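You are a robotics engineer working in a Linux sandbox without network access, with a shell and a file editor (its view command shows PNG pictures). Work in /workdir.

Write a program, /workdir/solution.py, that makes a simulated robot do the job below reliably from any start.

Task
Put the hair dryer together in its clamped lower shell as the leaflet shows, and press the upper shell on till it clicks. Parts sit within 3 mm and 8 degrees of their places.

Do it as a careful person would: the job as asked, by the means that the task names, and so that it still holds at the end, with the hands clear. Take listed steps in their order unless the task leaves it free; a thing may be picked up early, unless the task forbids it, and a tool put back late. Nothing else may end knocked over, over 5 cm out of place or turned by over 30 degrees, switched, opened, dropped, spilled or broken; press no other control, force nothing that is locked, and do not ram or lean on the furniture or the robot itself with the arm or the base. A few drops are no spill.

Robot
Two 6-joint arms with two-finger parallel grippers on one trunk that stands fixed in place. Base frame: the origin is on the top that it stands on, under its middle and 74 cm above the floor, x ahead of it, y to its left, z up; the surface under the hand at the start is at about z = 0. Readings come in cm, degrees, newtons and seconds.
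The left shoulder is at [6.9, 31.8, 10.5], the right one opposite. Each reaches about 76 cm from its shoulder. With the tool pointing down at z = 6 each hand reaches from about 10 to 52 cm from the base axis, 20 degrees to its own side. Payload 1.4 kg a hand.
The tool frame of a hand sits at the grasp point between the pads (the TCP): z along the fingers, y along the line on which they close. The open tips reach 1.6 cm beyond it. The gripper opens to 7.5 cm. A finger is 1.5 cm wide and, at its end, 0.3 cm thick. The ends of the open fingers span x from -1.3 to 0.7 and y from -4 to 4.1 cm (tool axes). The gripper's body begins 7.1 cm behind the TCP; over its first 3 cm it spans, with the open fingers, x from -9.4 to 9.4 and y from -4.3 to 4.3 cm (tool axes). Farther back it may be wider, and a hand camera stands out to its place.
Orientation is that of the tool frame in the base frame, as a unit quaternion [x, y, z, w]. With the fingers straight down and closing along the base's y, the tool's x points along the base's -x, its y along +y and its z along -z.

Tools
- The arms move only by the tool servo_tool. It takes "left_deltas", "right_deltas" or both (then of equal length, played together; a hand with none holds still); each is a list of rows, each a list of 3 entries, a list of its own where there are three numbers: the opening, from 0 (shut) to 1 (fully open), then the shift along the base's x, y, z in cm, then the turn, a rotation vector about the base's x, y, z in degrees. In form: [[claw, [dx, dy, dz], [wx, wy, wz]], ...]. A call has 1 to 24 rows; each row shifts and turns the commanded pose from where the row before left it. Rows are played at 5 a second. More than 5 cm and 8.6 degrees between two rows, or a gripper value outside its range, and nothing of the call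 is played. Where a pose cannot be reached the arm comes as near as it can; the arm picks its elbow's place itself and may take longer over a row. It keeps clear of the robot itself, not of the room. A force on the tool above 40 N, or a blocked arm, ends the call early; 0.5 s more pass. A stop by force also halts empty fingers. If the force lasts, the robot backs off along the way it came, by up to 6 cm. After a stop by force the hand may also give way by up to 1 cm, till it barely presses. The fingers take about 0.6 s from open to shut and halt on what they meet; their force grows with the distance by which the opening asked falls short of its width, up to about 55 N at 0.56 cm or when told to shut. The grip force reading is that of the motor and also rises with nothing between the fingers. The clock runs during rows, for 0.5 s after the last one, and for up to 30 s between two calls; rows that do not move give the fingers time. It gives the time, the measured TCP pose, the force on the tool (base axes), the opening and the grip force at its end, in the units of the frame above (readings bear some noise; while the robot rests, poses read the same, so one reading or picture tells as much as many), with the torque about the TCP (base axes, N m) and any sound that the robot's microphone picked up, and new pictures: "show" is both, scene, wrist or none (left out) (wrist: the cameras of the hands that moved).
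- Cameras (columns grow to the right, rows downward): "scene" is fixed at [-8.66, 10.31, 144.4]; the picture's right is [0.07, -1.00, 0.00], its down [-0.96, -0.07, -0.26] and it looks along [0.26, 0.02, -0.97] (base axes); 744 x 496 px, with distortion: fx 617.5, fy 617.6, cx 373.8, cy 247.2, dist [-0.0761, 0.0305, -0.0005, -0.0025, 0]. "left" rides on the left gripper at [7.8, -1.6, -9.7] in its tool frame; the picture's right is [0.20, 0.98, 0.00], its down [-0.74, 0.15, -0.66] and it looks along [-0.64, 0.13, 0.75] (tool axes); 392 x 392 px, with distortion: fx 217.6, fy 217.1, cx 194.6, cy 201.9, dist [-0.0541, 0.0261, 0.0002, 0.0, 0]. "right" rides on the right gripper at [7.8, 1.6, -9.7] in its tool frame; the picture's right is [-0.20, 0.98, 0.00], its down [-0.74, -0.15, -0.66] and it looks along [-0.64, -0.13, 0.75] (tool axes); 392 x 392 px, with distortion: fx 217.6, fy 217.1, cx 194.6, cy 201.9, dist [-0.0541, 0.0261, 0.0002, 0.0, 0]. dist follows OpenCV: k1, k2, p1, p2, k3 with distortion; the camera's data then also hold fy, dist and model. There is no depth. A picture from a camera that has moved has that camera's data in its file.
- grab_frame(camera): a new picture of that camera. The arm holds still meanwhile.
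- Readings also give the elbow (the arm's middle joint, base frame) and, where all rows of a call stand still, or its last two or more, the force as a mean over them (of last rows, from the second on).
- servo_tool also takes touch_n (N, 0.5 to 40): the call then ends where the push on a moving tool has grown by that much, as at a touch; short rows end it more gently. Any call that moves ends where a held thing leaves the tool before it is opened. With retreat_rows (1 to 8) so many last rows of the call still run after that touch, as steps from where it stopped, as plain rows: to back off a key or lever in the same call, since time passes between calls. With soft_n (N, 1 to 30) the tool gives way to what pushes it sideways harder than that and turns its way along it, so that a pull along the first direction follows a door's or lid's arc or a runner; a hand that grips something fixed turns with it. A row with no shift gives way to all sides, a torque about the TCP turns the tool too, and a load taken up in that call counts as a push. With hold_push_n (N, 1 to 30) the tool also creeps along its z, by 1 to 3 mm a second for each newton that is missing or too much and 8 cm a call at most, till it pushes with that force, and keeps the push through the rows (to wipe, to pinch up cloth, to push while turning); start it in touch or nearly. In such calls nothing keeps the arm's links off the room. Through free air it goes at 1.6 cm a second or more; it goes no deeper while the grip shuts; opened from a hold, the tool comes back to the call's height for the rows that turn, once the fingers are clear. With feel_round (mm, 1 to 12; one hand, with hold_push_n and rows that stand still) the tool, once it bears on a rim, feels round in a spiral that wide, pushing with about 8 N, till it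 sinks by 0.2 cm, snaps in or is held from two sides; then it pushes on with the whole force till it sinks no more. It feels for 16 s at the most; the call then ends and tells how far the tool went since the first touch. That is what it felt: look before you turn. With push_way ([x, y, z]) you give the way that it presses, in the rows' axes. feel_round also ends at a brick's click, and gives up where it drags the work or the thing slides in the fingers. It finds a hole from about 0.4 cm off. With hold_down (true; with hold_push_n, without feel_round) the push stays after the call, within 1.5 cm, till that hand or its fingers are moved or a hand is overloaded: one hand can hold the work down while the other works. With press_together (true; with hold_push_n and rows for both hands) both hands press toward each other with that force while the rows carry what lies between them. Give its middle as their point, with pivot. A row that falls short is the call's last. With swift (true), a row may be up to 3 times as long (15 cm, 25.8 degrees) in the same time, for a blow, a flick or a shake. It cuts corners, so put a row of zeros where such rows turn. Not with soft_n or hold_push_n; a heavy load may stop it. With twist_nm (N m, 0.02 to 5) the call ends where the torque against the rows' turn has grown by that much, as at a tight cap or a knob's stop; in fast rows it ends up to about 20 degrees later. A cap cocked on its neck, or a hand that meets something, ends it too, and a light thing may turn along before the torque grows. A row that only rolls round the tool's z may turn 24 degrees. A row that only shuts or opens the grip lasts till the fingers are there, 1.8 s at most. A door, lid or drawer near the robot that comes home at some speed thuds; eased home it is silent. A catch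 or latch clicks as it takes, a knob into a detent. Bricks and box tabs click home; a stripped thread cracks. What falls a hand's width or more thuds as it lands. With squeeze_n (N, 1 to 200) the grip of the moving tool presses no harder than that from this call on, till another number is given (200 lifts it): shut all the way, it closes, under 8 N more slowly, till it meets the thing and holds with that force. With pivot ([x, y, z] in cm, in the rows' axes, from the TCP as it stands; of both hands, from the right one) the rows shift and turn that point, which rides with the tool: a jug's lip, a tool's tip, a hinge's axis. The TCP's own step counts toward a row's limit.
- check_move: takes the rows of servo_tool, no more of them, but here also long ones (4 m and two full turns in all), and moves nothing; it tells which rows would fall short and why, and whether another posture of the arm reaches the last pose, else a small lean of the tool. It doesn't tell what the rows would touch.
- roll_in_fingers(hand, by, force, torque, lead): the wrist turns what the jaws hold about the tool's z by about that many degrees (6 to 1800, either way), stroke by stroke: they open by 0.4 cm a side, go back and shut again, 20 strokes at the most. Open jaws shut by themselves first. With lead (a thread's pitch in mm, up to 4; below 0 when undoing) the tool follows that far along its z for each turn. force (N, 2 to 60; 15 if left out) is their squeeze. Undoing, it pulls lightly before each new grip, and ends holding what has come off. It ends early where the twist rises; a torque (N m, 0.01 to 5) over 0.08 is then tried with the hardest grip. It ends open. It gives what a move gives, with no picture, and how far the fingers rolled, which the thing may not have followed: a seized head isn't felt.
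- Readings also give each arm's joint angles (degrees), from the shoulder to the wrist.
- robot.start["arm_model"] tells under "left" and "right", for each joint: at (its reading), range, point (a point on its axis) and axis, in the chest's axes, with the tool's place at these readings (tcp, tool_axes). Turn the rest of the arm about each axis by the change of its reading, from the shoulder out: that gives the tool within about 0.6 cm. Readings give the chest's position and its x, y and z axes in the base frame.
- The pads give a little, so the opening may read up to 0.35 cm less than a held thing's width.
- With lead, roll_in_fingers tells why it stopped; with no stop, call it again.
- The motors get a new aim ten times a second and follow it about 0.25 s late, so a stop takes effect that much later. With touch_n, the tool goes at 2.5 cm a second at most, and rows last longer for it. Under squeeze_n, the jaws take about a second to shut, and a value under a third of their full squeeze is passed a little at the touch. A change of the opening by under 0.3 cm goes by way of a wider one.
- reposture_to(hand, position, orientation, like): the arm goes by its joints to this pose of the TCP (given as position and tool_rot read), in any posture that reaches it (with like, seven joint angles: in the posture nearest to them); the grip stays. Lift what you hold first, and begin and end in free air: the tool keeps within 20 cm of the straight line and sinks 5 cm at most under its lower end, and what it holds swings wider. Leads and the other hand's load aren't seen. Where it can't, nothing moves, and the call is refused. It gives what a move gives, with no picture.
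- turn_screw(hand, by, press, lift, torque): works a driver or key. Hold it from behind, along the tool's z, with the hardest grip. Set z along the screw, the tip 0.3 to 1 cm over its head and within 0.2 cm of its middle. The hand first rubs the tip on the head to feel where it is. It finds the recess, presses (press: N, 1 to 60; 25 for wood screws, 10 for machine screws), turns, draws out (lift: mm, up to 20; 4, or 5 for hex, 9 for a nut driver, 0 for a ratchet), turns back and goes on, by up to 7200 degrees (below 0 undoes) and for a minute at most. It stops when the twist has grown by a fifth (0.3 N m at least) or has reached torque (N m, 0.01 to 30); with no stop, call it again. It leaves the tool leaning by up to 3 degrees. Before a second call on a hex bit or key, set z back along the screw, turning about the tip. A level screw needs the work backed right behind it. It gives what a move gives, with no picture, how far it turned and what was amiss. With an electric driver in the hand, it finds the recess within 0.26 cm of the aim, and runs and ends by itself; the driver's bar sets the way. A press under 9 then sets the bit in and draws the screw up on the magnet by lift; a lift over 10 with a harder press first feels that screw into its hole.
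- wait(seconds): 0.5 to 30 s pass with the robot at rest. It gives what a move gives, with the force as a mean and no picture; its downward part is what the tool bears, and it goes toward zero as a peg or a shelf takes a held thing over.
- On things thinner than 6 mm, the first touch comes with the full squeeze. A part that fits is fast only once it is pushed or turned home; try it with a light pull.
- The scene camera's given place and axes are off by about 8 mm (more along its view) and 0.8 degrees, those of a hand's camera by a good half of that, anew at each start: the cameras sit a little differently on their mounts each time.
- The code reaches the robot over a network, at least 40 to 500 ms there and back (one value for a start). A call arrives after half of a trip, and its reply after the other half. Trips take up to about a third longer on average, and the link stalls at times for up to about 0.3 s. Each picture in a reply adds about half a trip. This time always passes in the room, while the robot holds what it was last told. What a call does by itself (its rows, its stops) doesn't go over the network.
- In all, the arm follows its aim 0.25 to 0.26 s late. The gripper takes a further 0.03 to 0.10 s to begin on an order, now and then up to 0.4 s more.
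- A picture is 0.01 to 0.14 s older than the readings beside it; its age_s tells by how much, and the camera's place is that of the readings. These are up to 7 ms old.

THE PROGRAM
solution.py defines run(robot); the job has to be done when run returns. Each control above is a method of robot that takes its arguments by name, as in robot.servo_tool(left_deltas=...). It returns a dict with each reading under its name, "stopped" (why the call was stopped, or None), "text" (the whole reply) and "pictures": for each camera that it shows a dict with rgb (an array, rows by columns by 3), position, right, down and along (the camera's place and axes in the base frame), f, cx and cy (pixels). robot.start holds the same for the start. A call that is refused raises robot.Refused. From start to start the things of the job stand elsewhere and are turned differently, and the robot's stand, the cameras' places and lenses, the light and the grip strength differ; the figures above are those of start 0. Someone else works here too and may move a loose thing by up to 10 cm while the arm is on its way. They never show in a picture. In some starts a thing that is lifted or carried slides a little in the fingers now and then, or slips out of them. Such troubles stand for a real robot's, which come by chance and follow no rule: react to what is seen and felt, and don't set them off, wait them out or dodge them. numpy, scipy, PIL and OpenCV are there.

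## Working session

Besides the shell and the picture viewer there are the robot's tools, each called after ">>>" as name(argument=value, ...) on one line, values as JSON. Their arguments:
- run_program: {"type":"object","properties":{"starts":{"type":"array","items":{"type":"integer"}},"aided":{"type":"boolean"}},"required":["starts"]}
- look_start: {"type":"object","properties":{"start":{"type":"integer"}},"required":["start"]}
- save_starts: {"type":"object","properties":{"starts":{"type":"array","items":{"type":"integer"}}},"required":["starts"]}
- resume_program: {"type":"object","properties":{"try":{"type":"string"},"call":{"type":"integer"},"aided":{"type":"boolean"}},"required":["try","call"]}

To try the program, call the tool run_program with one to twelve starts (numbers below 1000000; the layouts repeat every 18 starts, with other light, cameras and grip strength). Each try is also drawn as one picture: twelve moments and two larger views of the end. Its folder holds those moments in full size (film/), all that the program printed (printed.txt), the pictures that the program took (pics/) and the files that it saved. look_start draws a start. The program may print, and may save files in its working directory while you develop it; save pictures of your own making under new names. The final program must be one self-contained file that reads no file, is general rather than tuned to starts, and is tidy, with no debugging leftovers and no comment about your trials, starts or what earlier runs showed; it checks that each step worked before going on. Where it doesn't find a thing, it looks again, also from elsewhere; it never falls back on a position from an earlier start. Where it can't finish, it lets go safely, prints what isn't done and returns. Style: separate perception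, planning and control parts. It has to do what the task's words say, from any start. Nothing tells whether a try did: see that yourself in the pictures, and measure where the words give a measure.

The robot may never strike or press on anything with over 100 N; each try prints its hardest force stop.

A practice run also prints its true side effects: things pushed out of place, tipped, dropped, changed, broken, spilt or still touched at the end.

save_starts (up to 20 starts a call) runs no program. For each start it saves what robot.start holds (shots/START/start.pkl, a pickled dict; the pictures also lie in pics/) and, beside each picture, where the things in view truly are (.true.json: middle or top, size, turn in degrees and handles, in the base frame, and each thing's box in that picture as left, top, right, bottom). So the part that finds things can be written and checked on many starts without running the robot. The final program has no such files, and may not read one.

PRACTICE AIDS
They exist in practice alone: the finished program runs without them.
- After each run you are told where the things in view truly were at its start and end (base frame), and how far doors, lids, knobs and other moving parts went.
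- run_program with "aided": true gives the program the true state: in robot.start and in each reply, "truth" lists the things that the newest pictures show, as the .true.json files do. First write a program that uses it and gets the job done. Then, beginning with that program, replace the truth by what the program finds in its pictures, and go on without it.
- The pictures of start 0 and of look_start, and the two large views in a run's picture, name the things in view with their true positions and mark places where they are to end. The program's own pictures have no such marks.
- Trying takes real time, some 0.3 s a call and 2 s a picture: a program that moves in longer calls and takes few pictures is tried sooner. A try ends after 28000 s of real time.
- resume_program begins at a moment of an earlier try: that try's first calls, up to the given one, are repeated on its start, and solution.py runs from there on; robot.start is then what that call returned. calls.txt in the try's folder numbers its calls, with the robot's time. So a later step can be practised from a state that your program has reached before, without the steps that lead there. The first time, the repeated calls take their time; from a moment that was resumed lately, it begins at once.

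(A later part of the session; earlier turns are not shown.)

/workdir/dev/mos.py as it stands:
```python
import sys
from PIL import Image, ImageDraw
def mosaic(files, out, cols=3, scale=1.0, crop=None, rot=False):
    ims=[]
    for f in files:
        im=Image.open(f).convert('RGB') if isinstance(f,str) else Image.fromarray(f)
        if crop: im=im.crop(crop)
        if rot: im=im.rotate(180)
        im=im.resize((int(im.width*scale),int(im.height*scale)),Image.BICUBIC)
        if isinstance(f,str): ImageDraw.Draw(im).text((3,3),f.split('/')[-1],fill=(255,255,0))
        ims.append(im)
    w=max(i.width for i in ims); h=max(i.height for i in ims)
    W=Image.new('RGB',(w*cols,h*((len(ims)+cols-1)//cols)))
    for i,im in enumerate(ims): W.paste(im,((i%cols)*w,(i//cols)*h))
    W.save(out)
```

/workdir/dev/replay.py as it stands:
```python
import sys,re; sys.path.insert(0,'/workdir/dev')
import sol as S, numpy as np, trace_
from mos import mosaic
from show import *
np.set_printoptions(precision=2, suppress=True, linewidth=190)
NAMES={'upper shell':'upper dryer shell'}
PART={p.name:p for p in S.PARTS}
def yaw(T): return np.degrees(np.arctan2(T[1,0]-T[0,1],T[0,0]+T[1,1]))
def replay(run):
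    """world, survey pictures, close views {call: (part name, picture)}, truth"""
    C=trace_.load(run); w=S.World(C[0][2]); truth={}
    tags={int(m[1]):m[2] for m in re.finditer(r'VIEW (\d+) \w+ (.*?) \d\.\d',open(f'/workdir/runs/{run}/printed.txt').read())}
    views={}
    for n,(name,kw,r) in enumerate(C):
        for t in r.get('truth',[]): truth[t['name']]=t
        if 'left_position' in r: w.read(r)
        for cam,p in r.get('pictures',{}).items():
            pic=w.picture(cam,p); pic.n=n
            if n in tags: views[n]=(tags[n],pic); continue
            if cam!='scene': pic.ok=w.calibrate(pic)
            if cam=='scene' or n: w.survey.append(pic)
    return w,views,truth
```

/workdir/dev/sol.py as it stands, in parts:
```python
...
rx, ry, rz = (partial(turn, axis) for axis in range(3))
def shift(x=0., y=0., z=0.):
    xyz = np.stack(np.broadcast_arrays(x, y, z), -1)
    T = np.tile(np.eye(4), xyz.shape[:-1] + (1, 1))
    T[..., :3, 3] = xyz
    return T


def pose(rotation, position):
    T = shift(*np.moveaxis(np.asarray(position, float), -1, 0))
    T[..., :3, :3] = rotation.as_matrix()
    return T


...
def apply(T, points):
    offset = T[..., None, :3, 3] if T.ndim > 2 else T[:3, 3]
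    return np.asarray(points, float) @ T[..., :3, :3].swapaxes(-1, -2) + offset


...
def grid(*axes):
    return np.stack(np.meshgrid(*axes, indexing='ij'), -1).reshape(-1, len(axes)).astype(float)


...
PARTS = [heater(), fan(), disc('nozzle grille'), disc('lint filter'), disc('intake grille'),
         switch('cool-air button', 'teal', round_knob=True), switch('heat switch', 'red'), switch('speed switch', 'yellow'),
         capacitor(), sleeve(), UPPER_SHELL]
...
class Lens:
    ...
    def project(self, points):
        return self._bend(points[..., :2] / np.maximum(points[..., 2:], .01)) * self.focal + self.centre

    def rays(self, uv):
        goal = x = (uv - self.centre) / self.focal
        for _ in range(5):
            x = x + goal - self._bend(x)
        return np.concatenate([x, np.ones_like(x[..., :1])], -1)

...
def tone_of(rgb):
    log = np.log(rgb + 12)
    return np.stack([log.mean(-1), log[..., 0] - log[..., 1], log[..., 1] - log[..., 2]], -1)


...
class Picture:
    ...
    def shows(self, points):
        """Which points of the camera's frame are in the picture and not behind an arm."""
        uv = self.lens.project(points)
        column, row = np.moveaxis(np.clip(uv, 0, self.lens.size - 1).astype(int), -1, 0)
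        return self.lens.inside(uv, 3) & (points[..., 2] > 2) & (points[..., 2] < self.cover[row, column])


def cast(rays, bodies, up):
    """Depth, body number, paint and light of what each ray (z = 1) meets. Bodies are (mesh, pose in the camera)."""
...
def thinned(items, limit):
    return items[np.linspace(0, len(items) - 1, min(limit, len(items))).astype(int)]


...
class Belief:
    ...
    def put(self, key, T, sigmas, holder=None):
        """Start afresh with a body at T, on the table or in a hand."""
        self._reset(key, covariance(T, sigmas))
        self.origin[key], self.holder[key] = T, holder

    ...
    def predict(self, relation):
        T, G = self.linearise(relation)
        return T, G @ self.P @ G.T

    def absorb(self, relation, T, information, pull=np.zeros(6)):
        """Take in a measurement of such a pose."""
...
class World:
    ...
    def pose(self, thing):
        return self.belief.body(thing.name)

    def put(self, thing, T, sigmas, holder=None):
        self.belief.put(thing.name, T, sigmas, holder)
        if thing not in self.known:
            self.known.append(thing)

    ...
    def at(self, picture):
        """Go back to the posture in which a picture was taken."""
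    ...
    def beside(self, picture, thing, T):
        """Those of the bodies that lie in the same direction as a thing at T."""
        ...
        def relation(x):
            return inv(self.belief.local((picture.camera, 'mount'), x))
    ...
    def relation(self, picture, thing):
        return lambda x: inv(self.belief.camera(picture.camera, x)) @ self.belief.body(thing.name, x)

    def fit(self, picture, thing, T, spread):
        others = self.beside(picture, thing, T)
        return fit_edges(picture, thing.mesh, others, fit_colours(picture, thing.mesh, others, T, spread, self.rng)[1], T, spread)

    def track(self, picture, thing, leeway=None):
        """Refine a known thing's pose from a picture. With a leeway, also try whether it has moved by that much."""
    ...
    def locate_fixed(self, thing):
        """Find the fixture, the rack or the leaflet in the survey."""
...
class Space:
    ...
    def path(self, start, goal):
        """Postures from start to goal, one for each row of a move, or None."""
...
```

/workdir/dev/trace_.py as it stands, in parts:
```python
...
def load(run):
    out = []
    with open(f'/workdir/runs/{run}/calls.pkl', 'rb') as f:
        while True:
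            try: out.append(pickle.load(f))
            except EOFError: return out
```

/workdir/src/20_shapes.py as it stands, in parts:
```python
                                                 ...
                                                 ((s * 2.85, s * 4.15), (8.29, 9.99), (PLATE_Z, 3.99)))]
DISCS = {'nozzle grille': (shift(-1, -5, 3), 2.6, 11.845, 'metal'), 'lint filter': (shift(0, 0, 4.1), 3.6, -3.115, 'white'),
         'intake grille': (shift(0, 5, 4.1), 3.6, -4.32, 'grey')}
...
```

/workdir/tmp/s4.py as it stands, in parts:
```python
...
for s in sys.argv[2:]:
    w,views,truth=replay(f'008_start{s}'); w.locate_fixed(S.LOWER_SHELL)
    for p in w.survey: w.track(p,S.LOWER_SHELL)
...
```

View /workdir/tmp/a.png

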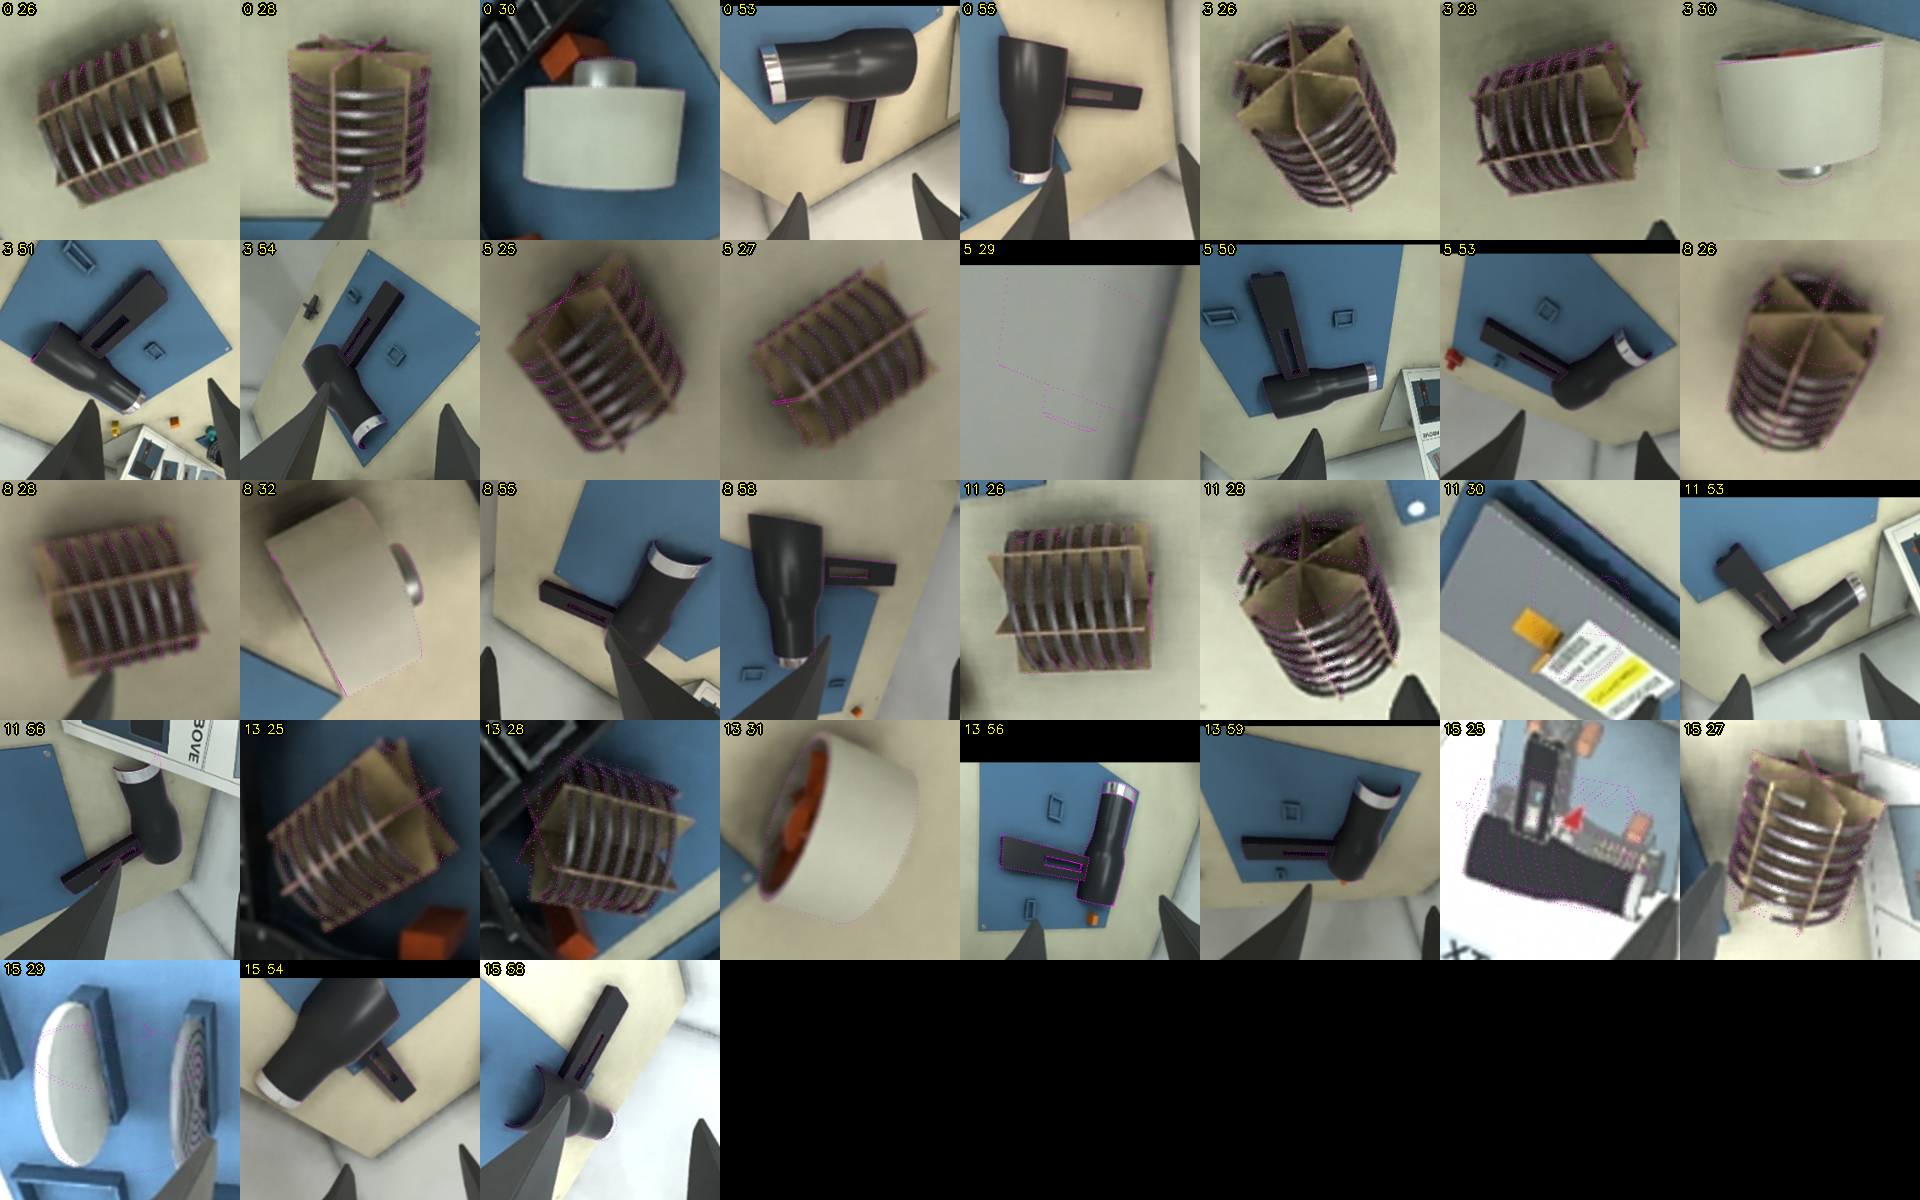

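```bash
cd /workdir && cat > tmp/collect.py <<'E'
import sys,time,pickle; sys.path.insert(0,'dev')
from replay import *
out={}
for s in (0,3,5,8,9,11,13,15):
    w,views,truth=replay(f'008_start{s}'); w.locate_fixed(S.LOWER_SHELL)
    for p in w.survey: w.track(p,S.LOWER_SHELL)
    for th,name in [(p,NAMES.get(p.name,p.name)) for p in S.PARTS]+[(S.RACK,'lint filter'),(S.LEAFLET,'leaflet')]:
        if name not in truth: continue
        t=truth[name]; R=S.rz(t['yaw']+90); T=S.shift(*(t['centre']-S.apply(R,th.mesh.middle)))@R
        if th is S.RACK: T=S.shift(*t['centre'][:2])@R
        if th is S.LEAFLET: T=S.shift(*t['centre'][:2])@R@S.shift(-9.65)
        w.put(th,T,[.1,.1,.05,.5,.5,1] if th is not S.LEAFLET else [.3,.3,.05,.2,.2,1])
    pics=w.survey+[p for _,p in views.values()]
    for rep in range(2):
      for p in pics:
        for th in [S.RACK,S.UPPER_SHELL]+S.PARTS[5:10]+S.PARTS[:5]+[S.LOWER_SHELL,S.LEAFLET]:
            if th not in w.known or rep==0 and th in S.PARTS[:5]+[S.LEAFLET]: continue
            with w.at(p):
                rel=w.relation(p,th); T,sp=w.belief.predict(rel); P=S.apply(T,S.thinned(th.mesh.points,50))
                if p.shows(P).mean()<.3: continue
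                f=w.fit(p,th,T,sp)
                if rep==0:
                    if f and f.quality>.65 and f.size>30: w.belief.absorb(rel,f.T,f.information,f.pull)
                elif f and f.size>15:
                    oth=[(next((x.name for x in w.known if x.mesh is m),('grip',p.camera,7.5)),X) if m is not p.gripper else (m,X) for m,X in w.beside(p,th,T)]
                    out.setdefault(th.name,[]).append((s,p,T,sp,f,oth))
    for p in pics: p.__dict__.pop('paints',None); p.cover=p.cover.astype(np.float16)
for k,v in out.items(): print(k,len(v),'col',np.percentile([x[4].colours for x in v],[10,50,90]),'edge',np.percentile([x[4].edges for x in v],[10,50,90]))
pickle.dump(out,open('tmp/fits.pkl','wb'))
E
time python tmp/collect.py; ls -la tmp/fits.pkl
```

```text
rack 75 col [0.67 0.83 0.91] edge [0.54 0.69 0.83]
upper shell 94 col [0.78 0.86 0.93] edge [0.67 0.79 0.9 ]
heat switch 61 col [0.64 0.75 0.83] edge [0.56 0.74 0.89]
speed switch 66 col [0.51 0.77 0.88] edge [0.71 0.83 0.94]
cord sleeve 57 col [0.68 0.83 0.94] edge [0.74 0.9  0.96]
heater coil 69 col [0.36 0.53 0.72] edge [0.3  0.47 0.61]
fan motor 61 col [0.19 0.43 0.57] edge [0.21 0.6  0.76]
lint filter 52 col [0.74 0.88 0.97] edge [0.7  0.92 0.99]
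intake grille 50 col [0.63 0.86 0.94] edge [0.46 0.75 0.95]
lower shell 86 col [0.77 0.84 0.89] edge [0.61 0.72 0.81]
leaflet 89 col [0.57 0.66 0.78] edge [0.38 0.52 0.68]
nozzle grille 52 col [0.45 0.67 0.86] edge [0.58 0.87 0.96]
cool-air button 58 col [0.66 0.86 0.93] edge [0.65 0.81 0.92]
capacitor 49 col [0.49 0.65 0.78] edge [0.84 0.93 0.99]
-rw-r--r-- 1 agent agent 156523255 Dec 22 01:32 tmp/fits.pkl
real	2m15.479s
user	3m49.294s
sys	0m2.108s
```

```bash
cd /workdir && cat > tmp/tones.py <<'E'
import sys,pickle; sys.path.insert(0,'dev')
from replay import *
F=pickle.load(open('tmp/fits.pkl','rb')); TH={t.name:t for t in S.PARTS+[S.RACK,S.LEAFLET,S.LOWER_SHELL]}
names=list(S.PAINTS); acc={}
def others(oth): return [(TH[m].mesh if isinstance(m,str) else m,X) for m,X in oth]
for name,L in F.items():
    for s,p,T,sp,f,oth in L:
        if (s==15 and p.camera=='left') or f.edges<.4: continue
        mesh=TH[name].mesh; uv=p.lens.project(S.apply(f.T,mesh.vertices)); lo=np.clip(uv.min(0)-8,0,p.lens.size-1).astype(int); hi=np.clip(uv.max(0)+8,0,p.lens.size-1).astype(int)
        st=max(1,int((hi-lo).max()/70)); xs,ys=np.arange(lo[0],hi[0],st),np.arange(lo[1],hi[1],st)
        if len(xs)<5 or len(ys)<5: continue
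        g=S.grid(xs,ys); rays=p.lens.rays(g); d,o,pa,li=S.cast(rays,[(mesh,f.T)]+others(oth),p.pose[2,:3])
        lab=np.where(o==0,pa,np.where(o<0,0,99)).reshape(len(xs),len(ys)).astype(np.uint8); k=np.ones((3,3),np.uint8)
        ok=((cv2.erode(lab,k)==cv2.dilate(lab,k))).ravel()&np.isinf(p.cover[g[:,1].astype(int),g[:,0].astype(int)]); lab=lab.ravel()
        t=S.tone_of(cv2.GaussianBlur(p.raw.astype(np.float32),(0,0),.6))[g[:,1].astype(int),g[:,0].astype(int)]-p.table
        for a in np.unique(lab[ok]):
            if a!=99 and (a or name in('fan motor','heater coil')):
                x=t[ok&(lab==a)]
                if a==0: x=x[abs(x[:,1])<.1]
                if len(x): acc.setdefault((names[a],name),[]).append(S.thinned(x,100))
for k in sorted(acc):
    x=np.concatenate(acc[k]); q=np.percentile(x,[16,50,84],axis=0); print('%-8s %-16s'%k,len(x),'median',q[1].round(3),'sd',((q[2]-q[0])/2).round(3)); 
pickle.dump(acc,open('tmp/tones.pkl','wb'))
im=np.zeros((500,1000,3),np.uint8)
for k,c in ((('table','fan motor'),(255,255,0)),(('white','fan motor'),(255,0,255)),(('paper','leaflet'),(0,255,255))):
    x=S.thinned(np.concatenate(acc[k]),5000)
    for j,(a,b,sa,sb) in enumerate(((1,2,2000,1200),(0,2,200,1200))):
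        u=np.clip(x[:,a]*sa+250+50*j,0,499).astype(int)+500*j; v=np.clip(200-x[:,b]*sb,0,499).astype(int); im[v,u]=c
im[200]=90; im[320]=60; im[:,250]=im[:,800]=90
cv2.imwrite('tmp/a.png',cv2.resize(im,None,fx=1.4,fy=1.4,interpolation=0)[...,::-1])
E
rm -f tmp/a.png; python tmp/tones.py
```

```text
amber    capacitor        4200 median [-0.73  0.49  0.6 ] sd [0.32 0.06 0.17]
black    lower shell      7297 median [-1.45 -0.05 -0.16] sd [0.3  0.02 0.02]
black    upper shell      8900 median [-1.21 -0.06 -0.16] sd [0.21 0.02 0.02]
blue     lower shell      7547 median [-0.64 -0.32 -0.33] sd [0.3  0.02 0.01]
blue     rack             6588 median [-0.64 -0.33 -0.34] sd [0.32 0.02 0.01]
grey     cord sleeve      4839 median [-0.94 -0.06 -0.15] sd [0.26 0.01 0.03]
grey     intake grille    4356 median [-1.   -0.09 -0.16] sd [0.23 0.02 0.02]
metal    fan motor        2526 median [-0.39 -0.02 -0.07] sd [0.3  0.02 0.05]
metal    lower shell      2723 median [-0.85 -0.06 -0.15] sd [0.32 0.02 0.01]
metal    nozzle grille    4448 median [-0.78 -0.1  -0.16] sd [0.29 0.06 0.05]
metal    upper shell      4109 median [-0.1  -0.04 -0.12] sd [0.32 0.03 0.03]
orange   fan motor        1223 median [-1.1   0.5   0.18] sd [0.32 0.29 0.19]
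orange   lower shell      3954 median [-1.07  0.68  0.35] sd [0.36 0.06 0.14]
paper    leaflet          6862 median [ 0.13 -0.03 -0.1 ] sd [0.14 0.01 0.01]
print    leaflet          6887 median [-0.51 -0.09 -0.15] sd [0.4  0.11 0.07]
red      heat switch      4916 median [-0.94  0.81 -0.02] sd [0.28 0.23 0.05]
table    fan motor        4001 median [-0.07 -0.   -0.  ] sd [0.19 0.01 0.01]
table    heater coil      3463 median [-0.11  0.    0.  ] sd [0.18 0.01 0.01]
tan      heater coil      2888 median [-0.89  0.09  0.15] sd [0.3  0.03 0.06]
teal     cool-air button  5181 median [-0.71 -0.73 -0.15] sd [0.24 0.28 0.05]
white    fan motor        4093 median [ 0.03 -0.02 -0.06] sd [0.2  0.01 0.02]
white    lint filter      4623 median [-0.33 -0.06 -0.1 ] sd [0.19 0.01 0.01]
wire     fan motor        1347 median [-1.03 -0.   -0.01] sd [0.26 0.08 0.04]
wire     heater coil      1186 median [-1.    0.03  0.01] sd [0.23 0.03 0.07]
yellow   speed switch     5573 median [-0.62  0.14  0.86] sd [0.26 0.02 0.33]
```

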